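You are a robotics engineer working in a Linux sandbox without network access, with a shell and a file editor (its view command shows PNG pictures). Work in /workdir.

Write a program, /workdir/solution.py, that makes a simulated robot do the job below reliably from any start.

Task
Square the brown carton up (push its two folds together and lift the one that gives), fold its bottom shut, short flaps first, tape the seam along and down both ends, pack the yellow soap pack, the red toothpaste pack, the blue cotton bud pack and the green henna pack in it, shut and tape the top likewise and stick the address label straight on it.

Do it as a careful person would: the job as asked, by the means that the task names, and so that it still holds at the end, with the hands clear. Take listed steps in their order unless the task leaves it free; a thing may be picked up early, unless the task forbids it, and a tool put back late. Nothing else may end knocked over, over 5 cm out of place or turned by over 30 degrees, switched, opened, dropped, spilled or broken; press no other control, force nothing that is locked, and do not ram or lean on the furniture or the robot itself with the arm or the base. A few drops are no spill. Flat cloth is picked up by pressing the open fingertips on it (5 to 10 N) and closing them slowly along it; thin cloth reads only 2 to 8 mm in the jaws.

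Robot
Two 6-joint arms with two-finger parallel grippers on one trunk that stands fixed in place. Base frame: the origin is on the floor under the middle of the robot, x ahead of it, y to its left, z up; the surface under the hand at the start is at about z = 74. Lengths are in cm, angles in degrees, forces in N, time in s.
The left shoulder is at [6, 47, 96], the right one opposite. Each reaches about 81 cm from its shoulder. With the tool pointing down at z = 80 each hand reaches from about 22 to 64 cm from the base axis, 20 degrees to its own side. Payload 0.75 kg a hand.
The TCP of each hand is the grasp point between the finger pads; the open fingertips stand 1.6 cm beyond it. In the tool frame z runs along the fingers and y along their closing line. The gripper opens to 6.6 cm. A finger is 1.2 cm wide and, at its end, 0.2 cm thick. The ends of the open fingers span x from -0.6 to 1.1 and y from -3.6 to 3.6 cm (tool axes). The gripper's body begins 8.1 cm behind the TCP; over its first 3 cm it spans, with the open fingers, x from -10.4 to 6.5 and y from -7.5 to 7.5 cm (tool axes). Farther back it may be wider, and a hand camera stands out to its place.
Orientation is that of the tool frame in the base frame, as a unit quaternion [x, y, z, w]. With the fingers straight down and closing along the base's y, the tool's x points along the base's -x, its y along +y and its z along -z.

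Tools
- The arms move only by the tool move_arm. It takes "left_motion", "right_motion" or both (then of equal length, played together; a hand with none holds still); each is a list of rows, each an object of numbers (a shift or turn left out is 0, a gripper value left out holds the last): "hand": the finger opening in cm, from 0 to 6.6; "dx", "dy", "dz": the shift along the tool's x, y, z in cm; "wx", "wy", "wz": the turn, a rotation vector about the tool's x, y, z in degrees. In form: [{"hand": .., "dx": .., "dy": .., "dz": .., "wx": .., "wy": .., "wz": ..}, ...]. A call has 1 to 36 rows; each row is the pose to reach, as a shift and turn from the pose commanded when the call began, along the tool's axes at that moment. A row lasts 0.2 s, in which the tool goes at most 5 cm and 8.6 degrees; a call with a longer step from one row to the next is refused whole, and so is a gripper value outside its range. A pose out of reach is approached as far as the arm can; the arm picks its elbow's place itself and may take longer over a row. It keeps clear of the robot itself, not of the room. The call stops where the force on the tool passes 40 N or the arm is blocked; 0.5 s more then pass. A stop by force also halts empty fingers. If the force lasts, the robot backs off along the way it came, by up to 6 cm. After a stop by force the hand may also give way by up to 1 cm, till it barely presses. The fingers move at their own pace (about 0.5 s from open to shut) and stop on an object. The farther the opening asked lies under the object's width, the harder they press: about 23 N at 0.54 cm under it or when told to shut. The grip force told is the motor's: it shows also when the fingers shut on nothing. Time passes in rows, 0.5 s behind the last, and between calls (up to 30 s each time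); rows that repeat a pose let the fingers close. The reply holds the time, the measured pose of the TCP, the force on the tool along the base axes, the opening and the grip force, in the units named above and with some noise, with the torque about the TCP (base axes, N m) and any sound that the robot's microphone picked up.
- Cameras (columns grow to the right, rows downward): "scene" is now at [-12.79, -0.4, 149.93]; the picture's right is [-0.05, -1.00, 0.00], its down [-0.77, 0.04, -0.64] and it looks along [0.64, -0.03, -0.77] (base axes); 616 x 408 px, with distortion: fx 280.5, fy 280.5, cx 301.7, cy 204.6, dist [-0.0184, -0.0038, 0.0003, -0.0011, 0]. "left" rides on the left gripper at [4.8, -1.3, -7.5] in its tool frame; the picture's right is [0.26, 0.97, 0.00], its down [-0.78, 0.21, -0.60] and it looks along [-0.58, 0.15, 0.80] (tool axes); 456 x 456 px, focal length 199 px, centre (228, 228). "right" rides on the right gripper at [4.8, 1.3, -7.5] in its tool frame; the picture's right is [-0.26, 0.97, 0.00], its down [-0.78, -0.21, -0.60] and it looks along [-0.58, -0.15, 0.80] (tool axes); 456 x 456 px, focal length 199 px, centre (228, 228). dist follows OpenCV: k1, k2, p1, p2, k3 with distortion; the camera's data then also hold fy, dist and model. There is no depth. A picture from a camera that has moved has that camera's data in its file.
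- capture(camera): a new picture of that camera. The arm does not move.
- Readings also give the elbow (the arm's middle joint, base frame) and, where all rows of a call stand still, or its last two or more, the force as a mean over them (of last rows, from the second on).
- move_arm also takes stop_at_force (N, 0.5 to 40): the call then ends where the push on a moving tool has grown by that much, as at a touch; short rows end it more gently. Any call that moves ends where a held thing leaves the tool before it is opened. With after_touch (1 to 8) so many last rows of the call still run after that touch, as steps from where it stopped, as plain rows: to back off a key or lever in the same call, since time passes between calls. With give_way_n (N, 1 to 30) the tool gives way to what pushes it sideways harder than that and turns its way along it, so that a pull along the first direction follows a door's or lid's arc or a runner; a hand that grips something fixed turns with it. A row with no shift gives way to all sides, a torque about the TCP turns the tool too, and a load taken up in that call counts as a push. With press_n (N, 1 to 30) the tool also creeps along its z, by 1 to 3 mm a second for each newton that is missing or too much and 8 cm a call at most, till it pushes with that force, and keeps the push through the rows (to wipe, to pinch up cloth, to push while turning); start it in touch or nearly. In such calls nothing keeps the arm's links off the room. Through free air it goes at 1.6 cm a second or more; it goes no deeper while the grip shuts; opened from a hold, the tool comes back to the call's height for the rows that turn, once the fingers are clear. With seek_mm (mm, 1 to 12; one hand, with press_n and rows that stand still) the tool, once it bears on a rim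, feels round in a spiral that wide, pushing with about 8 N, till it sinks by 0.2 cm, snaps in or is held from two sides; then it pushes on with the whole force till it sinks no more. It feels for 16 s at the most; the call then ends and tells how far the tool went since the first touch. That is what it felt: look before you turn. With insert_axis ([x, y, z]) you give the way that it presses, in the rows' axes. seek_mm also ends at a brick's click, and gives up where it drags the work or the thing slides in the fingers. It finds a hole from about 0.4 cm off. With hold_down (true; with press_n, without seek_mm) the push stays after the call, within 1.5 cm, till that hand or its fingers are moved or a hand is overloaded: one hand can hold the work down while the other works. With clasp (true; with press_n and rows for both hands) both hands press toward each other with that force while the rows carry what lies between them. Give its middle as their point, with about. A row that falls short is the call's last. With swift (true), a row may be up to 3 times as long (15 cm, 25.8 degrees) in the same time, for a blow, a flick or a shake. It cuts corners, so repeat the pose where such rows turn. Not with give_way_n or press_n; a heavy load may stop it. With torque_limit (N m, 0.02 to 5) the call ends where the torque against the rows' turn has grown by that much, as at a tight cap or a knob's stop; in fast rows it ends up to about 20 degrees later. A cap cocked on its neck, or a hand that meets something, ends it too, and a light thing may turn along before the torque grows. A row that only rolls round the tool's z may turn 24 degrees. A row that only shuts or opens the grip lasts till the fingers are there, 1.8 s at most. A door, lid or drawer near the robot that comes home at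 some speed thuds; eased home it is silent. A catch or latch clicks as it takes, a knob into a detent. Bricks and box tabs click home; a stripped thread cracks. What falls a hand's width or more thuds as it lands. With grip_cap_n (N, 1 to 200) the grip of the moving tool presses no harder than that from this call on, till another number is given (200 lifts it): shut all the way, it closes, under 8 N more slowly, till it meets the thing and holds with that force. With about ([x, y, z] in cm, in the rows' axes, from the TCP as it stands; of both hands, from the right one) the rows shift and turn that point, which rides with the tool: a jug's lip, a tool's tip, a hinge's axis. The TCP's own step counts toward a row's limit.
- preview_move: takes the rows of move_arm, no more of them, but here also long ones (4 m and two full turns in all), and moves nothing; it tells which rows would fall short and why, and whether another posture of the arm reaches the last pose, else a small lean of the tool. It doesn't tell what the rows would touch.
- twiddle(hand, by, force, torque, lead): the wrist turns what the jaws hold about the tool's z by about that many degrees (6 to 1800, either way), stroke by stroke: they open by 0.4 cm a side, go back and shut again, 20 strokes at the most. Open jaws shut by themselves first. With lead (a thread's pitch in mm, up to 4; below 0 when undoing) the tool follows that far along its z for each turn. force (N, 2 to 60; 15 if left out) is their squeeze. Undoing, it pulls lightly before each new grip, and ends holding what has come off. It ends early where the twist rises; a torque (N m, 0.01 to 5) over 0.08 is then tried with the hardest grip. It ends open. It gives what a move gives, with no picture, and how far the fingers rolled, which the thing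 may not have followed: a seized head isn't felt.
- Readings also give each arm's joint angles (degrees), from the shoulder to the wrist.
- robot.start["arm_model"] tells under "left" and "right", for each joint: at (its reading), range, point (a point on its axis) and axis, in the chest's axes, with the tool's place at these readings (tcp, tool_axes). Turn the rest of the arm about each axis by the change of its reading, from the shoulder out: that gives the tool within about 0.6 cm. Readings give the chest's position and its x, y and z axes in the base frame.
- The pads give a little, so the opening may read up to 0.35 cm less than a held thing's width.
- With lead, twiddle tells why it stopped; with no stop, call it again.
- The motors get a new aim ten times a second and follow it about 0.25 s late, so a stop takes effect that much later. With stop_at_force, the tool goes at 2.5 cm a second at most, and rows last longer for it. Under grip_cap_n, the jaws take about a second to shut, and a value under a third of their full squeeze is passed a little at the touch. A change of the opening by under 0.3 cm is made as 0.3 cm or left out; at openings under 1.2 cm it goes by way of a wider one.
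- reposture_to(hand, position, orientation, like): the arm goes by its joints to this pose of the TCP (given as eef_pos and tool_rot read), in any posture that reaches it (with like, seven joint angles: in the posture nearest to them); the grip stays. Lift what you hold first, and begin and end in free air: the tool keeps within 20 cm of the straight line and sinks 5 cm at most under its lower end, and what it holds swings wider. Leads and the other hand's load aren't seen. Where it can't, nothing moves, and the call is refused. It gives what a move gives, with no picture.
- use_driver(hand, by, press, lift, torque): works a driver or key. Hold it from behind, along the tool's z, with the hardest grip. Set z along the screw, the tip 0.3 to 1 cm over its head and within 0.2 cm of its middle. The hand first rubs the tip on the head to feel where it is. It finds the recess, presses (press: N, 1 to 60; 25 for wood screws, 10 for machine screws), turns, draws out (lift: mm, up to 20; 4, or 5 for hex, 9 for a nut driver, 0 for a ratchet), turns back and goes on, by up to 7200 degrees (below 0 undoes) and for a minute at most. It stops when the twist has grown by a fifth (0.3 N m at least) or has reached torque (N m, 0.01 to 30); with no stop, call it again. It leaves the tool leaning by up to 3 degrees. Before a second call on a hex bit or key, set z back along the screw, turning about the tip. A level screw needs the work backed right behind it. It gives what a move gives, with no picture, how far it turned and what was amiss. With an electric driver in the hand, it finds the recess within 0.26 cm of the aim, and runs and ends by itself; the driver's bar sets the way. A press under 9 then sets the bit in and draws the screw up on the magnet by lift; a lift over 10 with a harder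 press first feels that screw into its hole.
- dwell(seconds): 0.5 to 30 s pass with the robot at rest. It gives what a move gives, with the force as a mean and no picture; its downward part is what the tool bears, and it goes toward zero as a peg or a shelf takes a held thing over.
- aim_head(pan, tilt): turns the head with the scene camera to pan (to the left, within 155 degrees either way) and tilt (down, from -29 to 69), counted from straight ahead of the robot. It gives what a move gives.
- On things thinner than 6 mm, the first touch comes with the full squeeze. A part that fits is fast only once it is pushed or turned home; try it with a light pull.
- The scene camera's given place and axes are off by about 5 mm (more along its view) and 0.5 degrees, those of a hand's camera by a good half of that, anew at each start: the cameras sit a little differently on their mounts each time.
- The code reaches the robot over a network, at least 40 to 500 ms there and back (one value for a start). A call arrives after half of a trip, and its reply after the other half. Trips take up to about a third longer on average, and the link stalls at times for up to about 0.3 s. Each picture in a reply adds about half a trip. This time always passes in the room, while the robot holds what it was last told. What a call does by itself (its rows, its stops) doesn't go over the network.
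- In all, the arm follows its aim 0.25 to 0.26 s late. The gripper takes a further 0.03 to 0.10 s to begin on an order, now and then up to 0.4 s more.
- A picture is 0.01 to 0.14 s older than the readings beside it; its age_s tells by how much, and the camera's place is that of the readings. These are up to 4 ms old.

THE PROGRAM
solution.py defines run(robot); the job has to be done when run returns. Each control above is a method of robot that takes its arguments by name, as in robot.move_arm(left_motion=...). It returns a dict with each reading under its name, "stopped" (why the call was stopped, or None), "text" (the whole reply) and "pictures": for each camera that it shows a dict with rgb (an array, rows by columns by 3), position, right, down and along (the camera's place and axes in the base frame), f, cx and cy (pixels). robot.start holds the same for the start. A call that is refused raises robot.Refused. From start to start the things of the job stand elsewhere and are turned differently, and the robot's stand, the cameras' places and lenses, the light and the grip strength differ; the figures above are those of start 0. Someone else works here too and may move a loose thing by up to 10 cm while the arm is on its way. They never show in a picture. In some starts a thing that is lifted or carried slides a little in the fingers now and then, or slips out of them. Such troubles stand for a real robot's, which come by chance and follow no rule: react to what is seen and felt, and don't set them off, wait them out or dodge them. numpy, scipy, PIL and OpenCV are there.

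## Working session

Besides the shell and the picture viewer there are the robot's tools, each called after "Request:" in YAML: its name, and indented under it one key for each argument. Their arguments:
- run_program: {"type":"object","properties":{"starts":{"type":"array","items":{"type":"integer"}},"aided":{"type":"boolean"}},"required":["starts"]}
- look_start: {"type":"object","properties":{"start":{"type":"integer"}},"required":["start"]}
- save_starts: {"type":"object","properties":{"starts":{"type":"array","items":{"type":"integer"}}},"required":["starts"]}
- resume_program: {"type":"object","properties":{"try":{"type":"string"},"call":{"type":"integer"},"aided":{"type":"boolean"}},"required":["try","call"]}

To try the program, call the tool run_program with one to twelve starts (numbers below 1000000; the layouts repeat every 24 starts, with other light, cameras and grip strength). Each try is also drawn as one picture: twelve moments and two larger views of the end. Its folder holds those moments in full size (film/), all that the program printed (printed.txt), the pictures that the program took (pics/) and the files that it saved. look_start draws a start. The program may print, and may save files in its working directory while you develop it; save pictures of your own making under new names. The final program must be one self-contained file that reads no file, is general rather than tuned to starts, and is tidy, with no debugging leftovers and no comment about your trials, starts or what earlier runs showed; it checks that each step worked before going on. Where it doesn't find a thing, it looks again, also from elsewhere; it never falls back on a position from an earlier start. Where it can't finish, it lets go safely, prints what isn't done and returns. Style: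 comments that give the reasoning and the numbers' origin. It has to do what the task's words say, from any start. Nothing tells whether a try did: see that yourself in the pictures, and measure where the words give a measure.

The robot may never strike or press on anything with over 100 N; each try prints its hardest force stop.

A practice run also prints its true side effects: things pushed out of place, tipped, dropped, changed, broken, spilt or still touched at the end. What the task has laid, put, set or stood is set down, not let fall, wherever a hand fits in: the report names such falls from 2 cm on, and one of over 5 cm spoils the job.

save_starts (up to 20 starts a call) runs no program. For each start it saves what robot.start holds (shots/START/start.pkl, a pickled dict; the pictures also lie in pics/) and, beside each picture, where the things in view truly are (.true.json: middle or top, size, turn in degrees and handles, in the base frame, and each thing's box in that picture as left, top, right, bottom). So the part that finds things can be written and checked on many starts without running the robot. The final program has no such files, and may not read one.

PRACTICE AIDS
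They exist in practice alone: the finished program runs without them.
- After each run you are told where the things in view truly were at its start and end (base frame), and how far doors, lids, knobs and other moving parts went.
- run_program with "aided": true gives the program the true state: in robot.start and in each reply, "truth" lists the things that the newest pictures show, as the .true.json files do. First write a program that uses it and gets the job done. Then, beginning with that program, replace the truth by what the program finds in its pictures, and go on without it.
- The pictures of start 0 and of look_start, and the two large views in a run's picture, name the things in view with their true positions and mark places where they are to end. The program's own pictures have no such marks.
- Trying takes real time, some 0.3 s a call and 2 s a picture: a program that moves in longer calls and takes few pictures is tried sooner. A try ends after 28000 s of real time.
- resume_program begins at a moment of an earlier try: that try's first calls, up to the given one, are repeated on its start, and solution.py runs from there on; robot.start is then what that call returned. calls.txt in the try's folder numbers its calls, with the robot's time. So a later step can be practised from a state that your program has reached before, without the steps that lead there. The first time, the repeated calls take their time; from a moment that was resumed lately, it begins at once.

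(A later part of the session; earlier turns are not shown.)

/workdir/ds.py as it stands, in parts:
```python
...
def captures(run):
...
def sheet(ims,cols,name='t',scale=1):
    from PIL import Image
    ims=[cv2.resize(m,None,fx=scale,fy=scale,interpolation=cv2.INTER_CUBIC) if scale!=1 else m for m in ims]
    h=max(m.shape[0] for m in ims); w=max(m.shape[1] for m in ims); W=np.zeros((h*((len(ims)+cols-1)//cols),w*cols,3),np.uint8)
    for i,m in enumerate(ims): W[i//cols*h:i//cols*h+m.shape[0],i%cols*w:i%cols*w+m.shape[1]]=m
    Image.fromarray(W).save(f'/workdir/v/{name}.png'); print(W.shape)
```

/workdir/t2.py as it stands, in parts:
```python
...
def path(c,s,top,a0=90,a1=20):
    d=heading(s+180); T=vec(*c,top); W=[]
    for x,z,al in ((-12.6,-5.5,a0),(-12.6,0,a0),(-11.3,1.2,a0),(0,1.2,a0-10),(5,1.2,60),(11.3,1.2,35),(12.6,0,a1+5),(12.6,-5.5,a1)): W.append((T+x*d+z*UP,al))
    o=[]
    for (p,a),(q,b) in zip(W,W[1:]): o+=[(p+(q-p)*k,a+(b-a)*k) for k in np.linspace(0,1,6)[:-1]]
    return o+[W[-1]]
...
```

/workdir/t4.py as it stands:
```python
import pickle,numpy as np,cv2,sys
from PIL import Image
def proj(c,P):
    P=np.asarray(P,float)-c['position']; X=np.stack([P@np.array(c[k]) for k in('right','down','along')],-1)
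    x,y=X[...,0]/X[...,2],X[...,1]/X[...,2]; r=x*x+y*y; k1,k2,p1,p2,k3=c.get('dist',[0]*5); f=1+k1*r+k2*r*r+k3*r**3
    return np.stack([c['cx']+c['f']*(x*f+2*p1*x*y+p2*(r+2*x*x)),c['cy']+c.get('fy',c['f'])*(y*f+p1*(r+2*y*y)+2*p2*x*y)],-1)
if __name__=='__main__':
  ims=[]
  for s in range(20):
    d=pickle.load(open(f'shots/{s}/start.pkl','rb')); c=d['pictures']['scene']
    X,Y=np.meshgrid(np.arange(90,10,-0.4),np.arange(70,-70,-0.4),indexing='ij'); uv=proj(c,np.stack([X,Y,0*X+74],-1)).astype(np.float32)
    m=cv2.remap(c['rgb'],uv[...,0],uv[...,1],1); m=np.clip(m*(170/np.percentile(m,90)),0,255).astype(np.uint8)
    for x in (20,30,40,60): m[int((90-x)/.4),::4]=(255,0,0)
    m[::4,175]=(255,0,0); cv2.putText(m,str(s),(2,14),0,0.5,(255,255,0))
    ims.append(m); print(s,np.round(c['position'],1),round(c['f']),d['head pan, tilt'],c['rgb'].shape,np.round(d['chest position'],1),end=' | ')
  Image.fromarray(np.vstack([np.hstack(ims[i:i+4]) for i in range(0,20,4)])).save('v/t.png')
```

View /workdir/v/t.png

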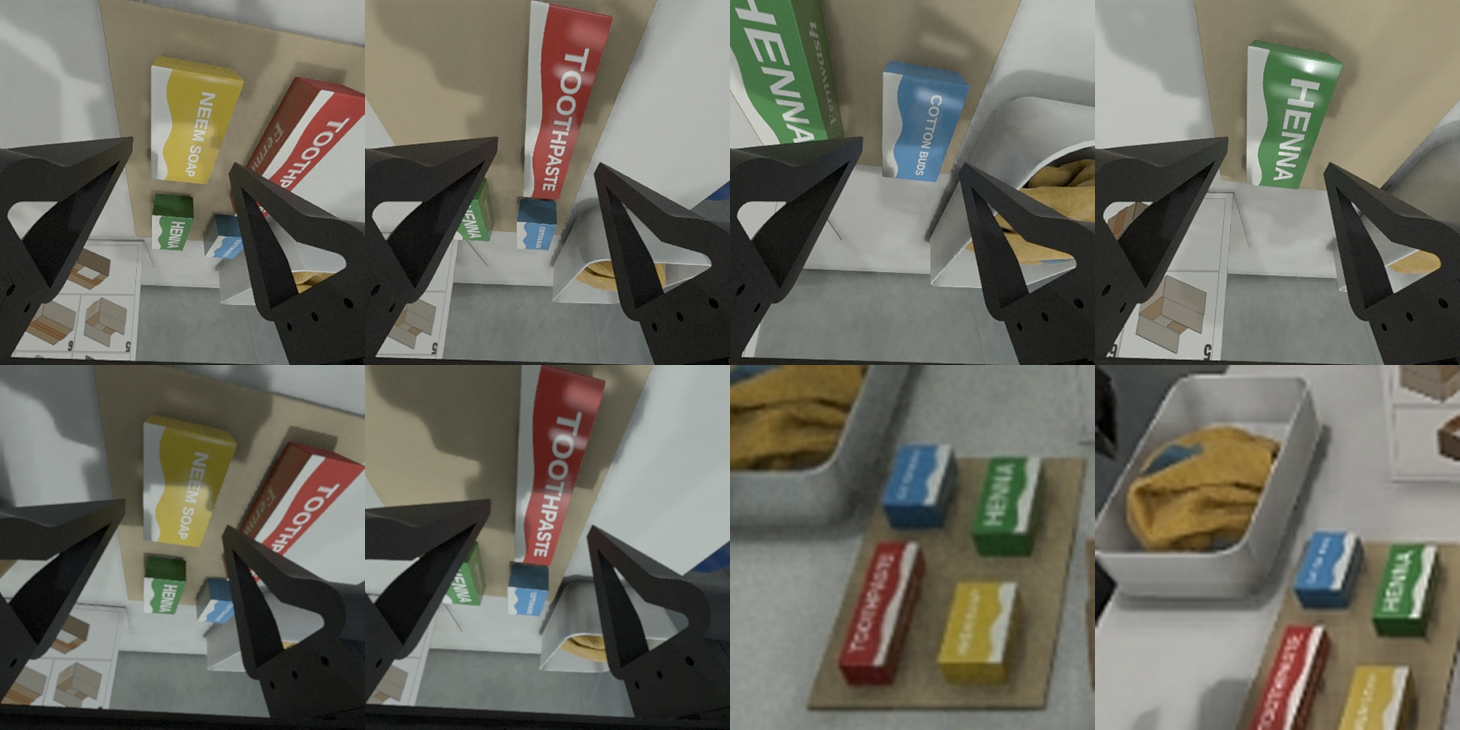

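```bash
cd /workdir; python3 - <<'E'
from ds import *
import sys
sys.path.insert(0,'.')
from t4 import proj
np.set_printoptions(precision=2,suppress=True,linewidth=200)
for run in ('64_1','64_11','64_16'):
    c=captures(run)[0]; p=c['pic']; print({k:v for k,v in p.items() if k!='rgb'} if run=='64_1' else '')
    X,Y=np.meshgrid(np.arange(18,40,1.),np.arange(-45,45,1.)); uv=proj(p,np.stack([X,Y,0*X+74],-1)).astype(np.float32)
    print(np.median(cv2.remap(p['rgb'],uv[...,0],uv[...,1],1)[...,1],0).astype(int))
C=captures('64_1'); print([ (c['n'],c['who']) for c in C if c['cam']=='right']); print({k:v for k,v in C[-30]['pic'].items() if k!='rgb'})
g=lambda c:(255*(c['pic']['rgb']/255)**.7).astype(np.uint8)
R=[c for c in C if c['cam']=='right']; ims=[g(c) for c in R[2:6]]
S=[c for c in C if c['cam']=='scene' and c['who']=='held_gun']; ims+=[cv2.resize(g(c)[90:318,220:448],None,fx=2,fy=2,interpolation=cv2.INTER_CUBIC) for c in S[1:5]]
sheet(ims,4,scale=0.8)
E
```

```text
{'position': array([-12.59,  -0.01, 150.21]), 'right': array([-0., -1.,  0.]), 'down': array([-0.74,  0.  , -0.67]), 'along': array([ 0.67, -0.  , -0.74]), 'f': 334.8, 'cx': 301.7, 'cy': 204.6, 'fy': 334.8, 'dist': array([-0.02, -0.  ,  0.  , -0.  ,  0.  ]), 'model': 'radial', 'age_s': 0.033}
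[ 36  35  34  33  34  27  23  36  36  39  39  72  99 127 128 127 127 118  94  73  79  79]

[ 48  48  49  48 101 124 122  94  88  91  87  84  87  86  85  83  87  88  88  90  89  90]

[ 44  44  44  43  45  20  22  22  42  32  32  35  37  35  37  44  82 101 127 109 100  89]
[(155, 'gun_close'), (161, 'held_gun'), (165, 'held_gun'), (175, 'held_gun'), (179, 'held_gun'), (182, 'held_gun'), (192, 'held_gun')]
{'position': array([  7.4 ,   1.01, 105.69]), 'right': array([-0.41,  0.54, -0.73]), 'down': array([-0.47,  0.56,  0.68]), 'along': array([0.78, 0.62, 0.03]), 'f': 199.2, 'cx': 228.0, 'cy': 228.0, 'age_s': 0.034}
(730, 1460, 3)
```

View /workdir/v/t.png

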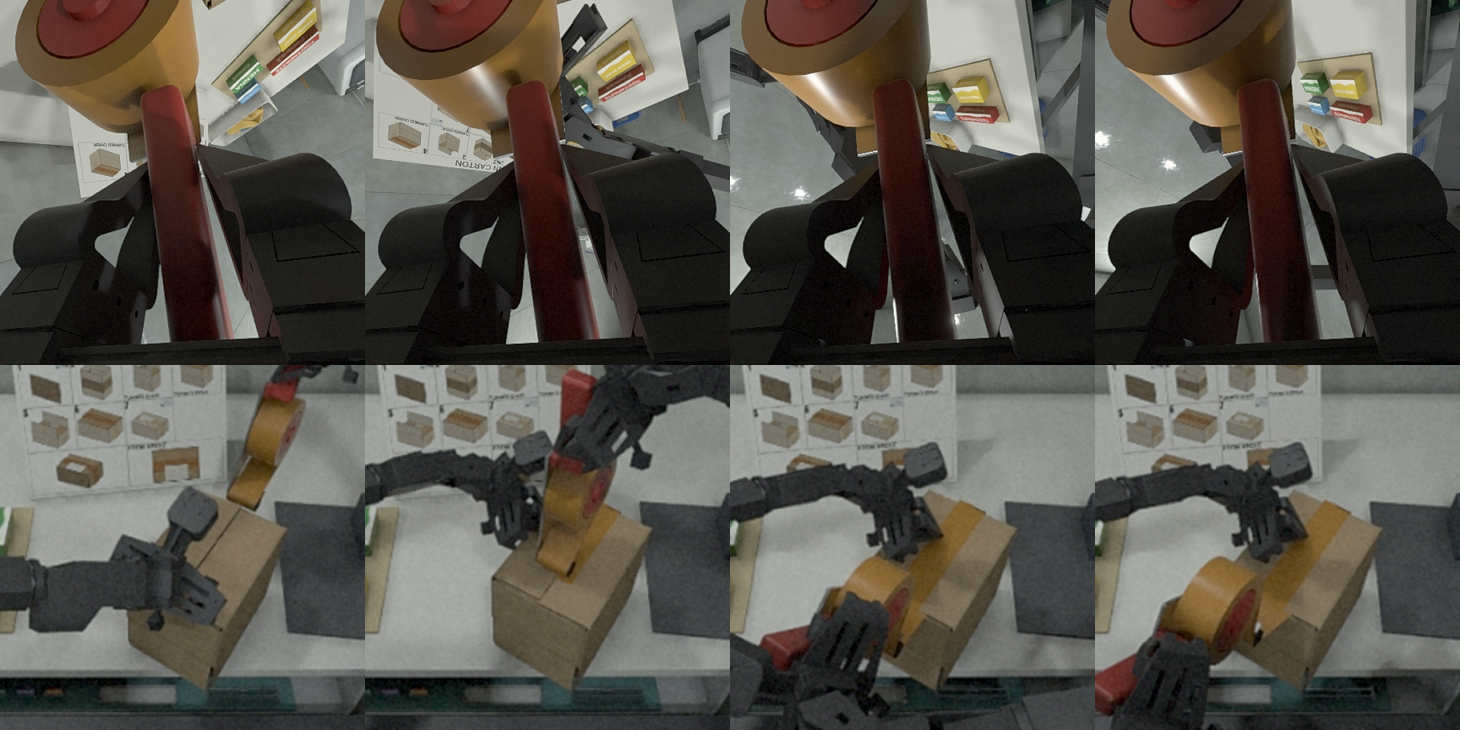

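```bash
cd /workdir && ls && wc -l src/*.py
```

```text
__pycache__
an1.py
an2.py
an3.py
an4.py
an5.py
b.sh
c1.py
dry.py
dry2.py
ds.py
exp
fr.py
gf.py
gl.py
lay.py
lg.py
m.py
mk.sh
pics
rc.py
rs.py
runs
shots
solution.py
src
start0
t1.py
t2.py
t3.py
t4.py
t5.py
v
  275 src/core.py
   71 src/dbg.py
  134 src/dev.py
  703 src/job.py
   72 src/model.py
 1255 total
```

```bash
cd /workdir && cat src/core.py
```

```text
import math
import numpy as np
import cv2
from scipy.spatial.transform import Rotation as Rot
from scipy.optimize import least_squares

UP = np.array([0.0, 0.0, 1.0])
SHOULDER = {"left": np.array([6.0, 47.0, 96.0]), "right": np.array([6.0, -47.0, 96.0])}
SIDE = {"left": 1.0, "right": -1.0}


def vec(*a):
    return np.array(a, float)


def unit(v):
    v = np.asarray(v, float)
    return v / np.linalg.norm(v)


def sin(deg):
    return math.sin(math.radians(deg))


def cos(deg):
    return math.cos(math.radians(deg))


def wrap(deg, period=360):
    return (deg + period / 2) % period - period / 2


def azimuth(v):
    return math.degrees(math.atan2(v[1], v[0]))


def level(v):
    return v * vec(1, 1, 0)


def turn(axis, deg):
    return Rot.from_rotvec(unit(axis) * math.radians(deg)).as_matrix()


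def heading(deg):
    return vec(math.cos(math.radians(deg)), math.sin(math.radians(deg)), 0)


def frame_zy(z, y):
    """Tool axes with the fingers along z and their closing line as near y as can be."""
    z = unit(z)
    y = unit(np.asarray(y, float) - z * np.dot(y, z))
    return np.column_stack([np.cross(y, z), y, z])


def aim(toward, dip, roll=0.0):
    """Tool axes: fingers toward the azimuth, dip degrees under the level, closing level at roll 0
    (the hand's camera is then under the fingers)."""
    h = heading(toward)
    z = h * math.cos(math.radians(dip)) - UP * math.sin(math.radians(dip))
    return frame_zy(z, np.cross(UP, h)) @ turn([0, 0, 1], roll)


def angle_between(Ra, Rb):
    return math.degrees(Rot.from_matrix(Ra.T @ Rb).magnitude())


# Link lengths and joint ranges as in robot.start["arm_model"]; the wrist's three axes meet.
UPPER, FORE, HAND, CRANK = 30.58, 30.0, 20.0, 11.23
JOINT_LO = vec(-175, -104, 2, -175, -105, -175)
JOINT_HI = vec(175, 70, 178, 175, 126, 175)


def arm_postures(side, p, R):
    """Joint angles (wrist plain, wrist flipped) that give the pose, and the reach to spare in cm."""
    w = p - HAND * R[:, 2] - SHOULDER[side]
    az = math.degrees(math.atan2(w[1], w[0]))
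    d = np.linalg.norm(w)
    spare = UPPER + FORE - d
    d = min(d, UPPER + FORE - 1e-6)
    bend = math.degrees(math.acos(np.clip((d * d - UPPER ** 2 - FORE ** 2) / (2 * UPPER * FORE), -1, 1)))
    lead = math.degrees(math.atan2(FORE * math.sin(math.radians(bend)), UPPER + FORE * math.cos(math.radians(bend))))
    q2 = math.degrees(math.atan2(math.hypot(w[0], w[1]), w[2])) - lead - CRANK
    q3 = bend + CRANK
    M = aim(az, q2 + q3 - 90).T @ R
    a, b, c = Rot.from_matrix(M).as_euler("ZYZ", degrees=True)
    s = -SIDE[side]
    return [vec(s * az, q2, q3, s * wrap(a + k), sign * b, s * wrap(c + k)) for k, sign in ((0, 1), (180, -1))], spare


def posture(side, p, R, near=None, margin=0.0):
    """The joint angles for a pose that lie nearest to the given ones, within the joints' ranges."""
    both, spare = arm_postures(side, p, R)
    fit = [q for q in both if (q > JOINT_LO + margin).all() and (q < JOINT_HI - margin).all()]
    if spare < min(margin, 0) or not fit:
        raise OutOfReach(f"the {side} hand can't reach {np.round(p)}")
    return fit[0] if near is None else min(fit, key=lambda q: np.abs(q - near).sum())


def leeway(side, poses):
    """For the wrist plain and flipped: the joint angles at the first pose, and how many degrees the
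    joints keep from their stops on the way through all."""
    q = np.array([arm_postures(side, w[0], w[1])[0] for w in poses])
    q = np.unwrap(q, period=360, axis=0)
    return [(q[0, k], np.minimum(q[:, k] - JOINT_LO, JOINT_HI - q[:, k]).min()) for k in (0, 1)]


def posture_for(side, poses, near):
    """The nearest posture at the first pose, unless the other leaves clearly more room for the rest."""
    posture(side, *poses[0][:2])
    return min(leeway(side, poses), key=lambda w: np.abs(w[0] - near).sum() + 100 * max(0, 12 - w[1]))[0]


class Trouble(Exception):
    """A step did not go as planned."""


class OutOfReach(Trouble):
    pass


class Arms:
    """Turns paths in the base frame into move_arm rows. The joints are soft: each trails its aim by its
    friction and sags by a slowly changing bias, a centimetre or more at the hand. The rows lead by both."""

    FRICTION = vec(0.15, 0.5, 0.45, 0.4, 0.3, 0.3)      # degrees, half the gap between coming from either side

    def __init__(self, robot):
        self.robot = robot
        self.last = robot.start
        self.cmd = {side: self.pose(side) for side in SIDE}     # where each hand is meant to be
        self.sent = dict(self.cmd)                              # what the robot was told for that
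        self.bias = {side: np.zeros(6) for side in SIDE}
        self.drag = {side: np.zeros(6) for side in SIDE}        # the way each joint last turned, -1 to 1
        self.loaded = False
        self.heard = ""

    def pose(self, side):
        return vec(*self.last[side + "_eef_pos"]), Rot.from_quat(self.last[side + "_tool_rot"]).as_matrix()

    def joints(self, side):
        return np.delete(vec(*self.last[side + "_joint angles"]), 2)

    def opening(self, side):
        return self.last[side + "_opening"]

    def angles(self, side, pose, near=None):
        return posture(side, *pose[:2], near=self.joints(side) if near is None else near, margin=-20)

    def lead(self, side, q0, q1):
        """The pose to ask for, so that the joints go from q0 to q1."""
        self.drag[side] = np.clip(self.drag[side] + (q1 - q0) / 0.15, -1, 1)
        return arm_chain(side, q1 - self.bias[side] + self.FRICTION * self.drag[side])[:2]

    def trim(self, side):
        """Learns the bias from a hand that hangs free."""
        off = self.angles(side, self.pose(side)) - self.angles(side, self.cmd[side])
        asked = self.angles(side, self.cmd[side]) + self.FRICTION * self.drag[side] - self.angles(side, self.sent[side])
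        self.bias[side] = np.clip(asked + off, -4, 4)

    def play(self, paths, **options):
        """paths: {side: [(p, R, opening), ...]}, one entry a row. Returns why it stopped, or None."""
        n = max(len(path) for path in paths.values())
        paths = {side: path + path[-1:] * (n - len(path)) for side, path in paths.items()}
        done = min(n, 36)
        motions, ends = {}, {}
        for side, path in paths.items():
            p0, R0 = self.sent[side]
            q = self.angles(side, self.cmd[side])
            motions[side + "_motion"] = rows = []
            for row in path[:done]:
                q, before = self.angles(side, row, q), q
                p, R = ends[side] = self.lead(side, before, q)
                shift, swing = R0.T @ (p - p0), Rot.from_matrix(R0.T @ R).as_rotvec(degrees=True)
                rows.append(dict(zip(("dx", "dy", "dz", "wx", "wy", "wz"), map(float, (*shift, *swing)))))
                if row[2] is not None:
                    rows[-1]["hand"] = float(row[2])
        self.last = self.robot.move_arm(**motions, **options)
        self.heard += str(self.last.get("heard", ""))
        why = self.last["stopped"] or next((key for key in self.last if "out of reach" in key), None)
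        for side, path in paths.items():
            self.cmd[side], self.sent[side] = (self.pose(side),) * 2 if why else (path[done - 1][:2], ends[side])
        if why and "left the tool" in why and not self.loaded:
            # Card that slides off the fingers is told as a lost load. Go on from the nearest row.
            done = 1 + min(range(done), key=lambda k: sum(
                np.linalg.norm(path[k][0] - self.cmd[side][0]) + angle_between(path[k][1], self.cmd[side][1]) / 5
                for side, path in paths.items()))
            why = self.go(step=1.5, swing=3, options=options, **{side: path[done - 1] for side, path in paths.items()})
        if why or done == n:
            return why
        return self.play({side: path[done:] for side, path in paths.items()}, **options)

    def travel(self, then={}, **goals):
        """Through free air by the joints, so that the wrist never has to spin round a straight line.
        then: the poses that are to follow; the wrist arrives in the posture that can go through them."""
        ways = {}
        for side, (p, R, *grip) in goals.items():
            q0 = self.angles(side, self.cmd[side])
            q1 = posture_for(side, [(p, R)] + then.get(side, []), q0)
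            fine = [arm_chain(side, q0 + (q1 - q0) * k)[:2] for k in np.linspace(0, 1, 21)]
            n = 20 * max(max(np.linalg.norm(a[0] - b[0]) / 3.5, angle_between(a[1], b[1]) / 7) for a, b in zip(fine, fine[1:]))
            n = max(1, math.ceil(max(n, np.abs(q1 - q0).max() / 12)))
            # The first row is short, as it also takes up the change of lead.
            ways[side] = [(q0 + (q1 - q0) * i / n, grip[0] if grip else None) for i in (0.2, *range(1, n + 1))]
        rows = lambda side, way: [(*arm_chain(side, q)[:2], grip) for q, grip in way]
        straight = lambda step: abs(step[0][4]) < 14
        while any(ways.values()):
            # Rows can't lead through a straight wrist, where two of its axes fall together.
            bent = {side: next((i for i, step in enumerate(way) if straight(step)), len(way)) for side, way in ways.items()}
            if any(bent.values()):
                why = self.play({side: rows(side, ways[side][:n]) for side, n in bent.items() if n})
                if why:
                    return why
            for side, n in bent.items():
                way = ways[side]
                if n < len(way):
                    n = next((i for i in range(n, len(way)) if not straight(way[i]) or i > n + 5), len(way) - 1)
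                    self.repost(side, way[n][0])
                ways[side] = way[n + 1:]
        for side in goals:
            self.trim(side)
        return None

    def repost(self, side, q):
        p, R = self.lead(side, self.joints(side), q)
        self.last = self.robot.reposture_to(hand=side, position=p.tolist(), like=np.insert(q, 2, 0).tolist(),
                                            orientation=Rot.from_matrix(R).as_quat().tolist())
        self.cmd[side], self.sent[side] = arm_chain(side, q)[:2], (p, R)

    def go(self, step=3.0, swing=6.5, hold=0, options={}, **goals):
        """Straight moves through the waypoints (p, R[, opening]) of each hand, in step with each other."""
        goals = {side: goal if isinstance(goal, list) else [goal] for side, goal in goals.items()}
        paths = {side: [] for side in goals}
        at = {side: self.cmd[side] for side in goals}
        for k in range(max(len(goal) for goal in goals.values())):
            leg = {side: (*goal[min(k, len(goal) - 1)], None)[:3] for side, goal in goals.items()}
            n = max(1, math.ceil(max(max(np.linalg.norm(p - at[side][0]) / step, angle_between(at[side][1], R) / swing)
                                     for side, (p, R, _) in leg.items())))
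            for side, (p, R, grip) in leg.items():
                p0, R0 = at[side]
                w = Rot.from_matrix(R0.T @ R).as_rotvec()
                # A long first row is split, as it also takes up the change of lead.
                split = [0.2] if k == 0 and step > 1.5 else []
                paths[side] += [(p0 + (p - p0) * i / n, R0 @ Rot.from_rotvec(w * i / n).as_matrix(), grip)
                                for i in (*split, *range(1, n + 1))]
                at[side] = (p, R)
        return self.play({side: path + path[-1:] * hold for side, path in paths.items()}, **options)

    def wait(self, seconds):
        self.last = self.robot.dwell(seconds=seconds)

    def picture(self, camera):
        return self.robot.capture(camera=camera)["pictures"][camera]


def arm_chain(side, q):
    """The TCP's pose at these joint angles, and each joint's (point, axis)."""
    s = -SIDE[side]
    az = s * q[0]
    h, across = heading(az), heading(az + 90)
    lean = math.radians(q[1] + CRANK)
    elbow = SHOULDER[side] + UPPER * (h * math.sin(lean) + UP * math.cos(lean))
    R3 = aim(az, q[1] + q[2] - 90)
    wrist = elbow + FORE * R3[:, 2]
    R4 = R3 @ turn([0, 0, 1], s * q[3])
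    R = R4 @ turn([0, 1, 0], q[4]) @ turn([0, 0, 1], s * q[5])
    joints = [(SHOULDER[side], s * UP), (SHOULDER[side], across), (elbow, across),
              (wrist, s * R3[:, 2]), (wrist, R4[:, 1]), (wrist, s * R[:, 2])]
    return wrist + HAND * R[:, 2], R, joints


def jacobian(side, q):
    """TCP shift (cm) and turn (rad) for a radian of each joint."""
    p, _, joints = arm_chain(side, q)
    return np.array([np.r_[np.cross(a, p - o), a] for o, a in joints]).T
```

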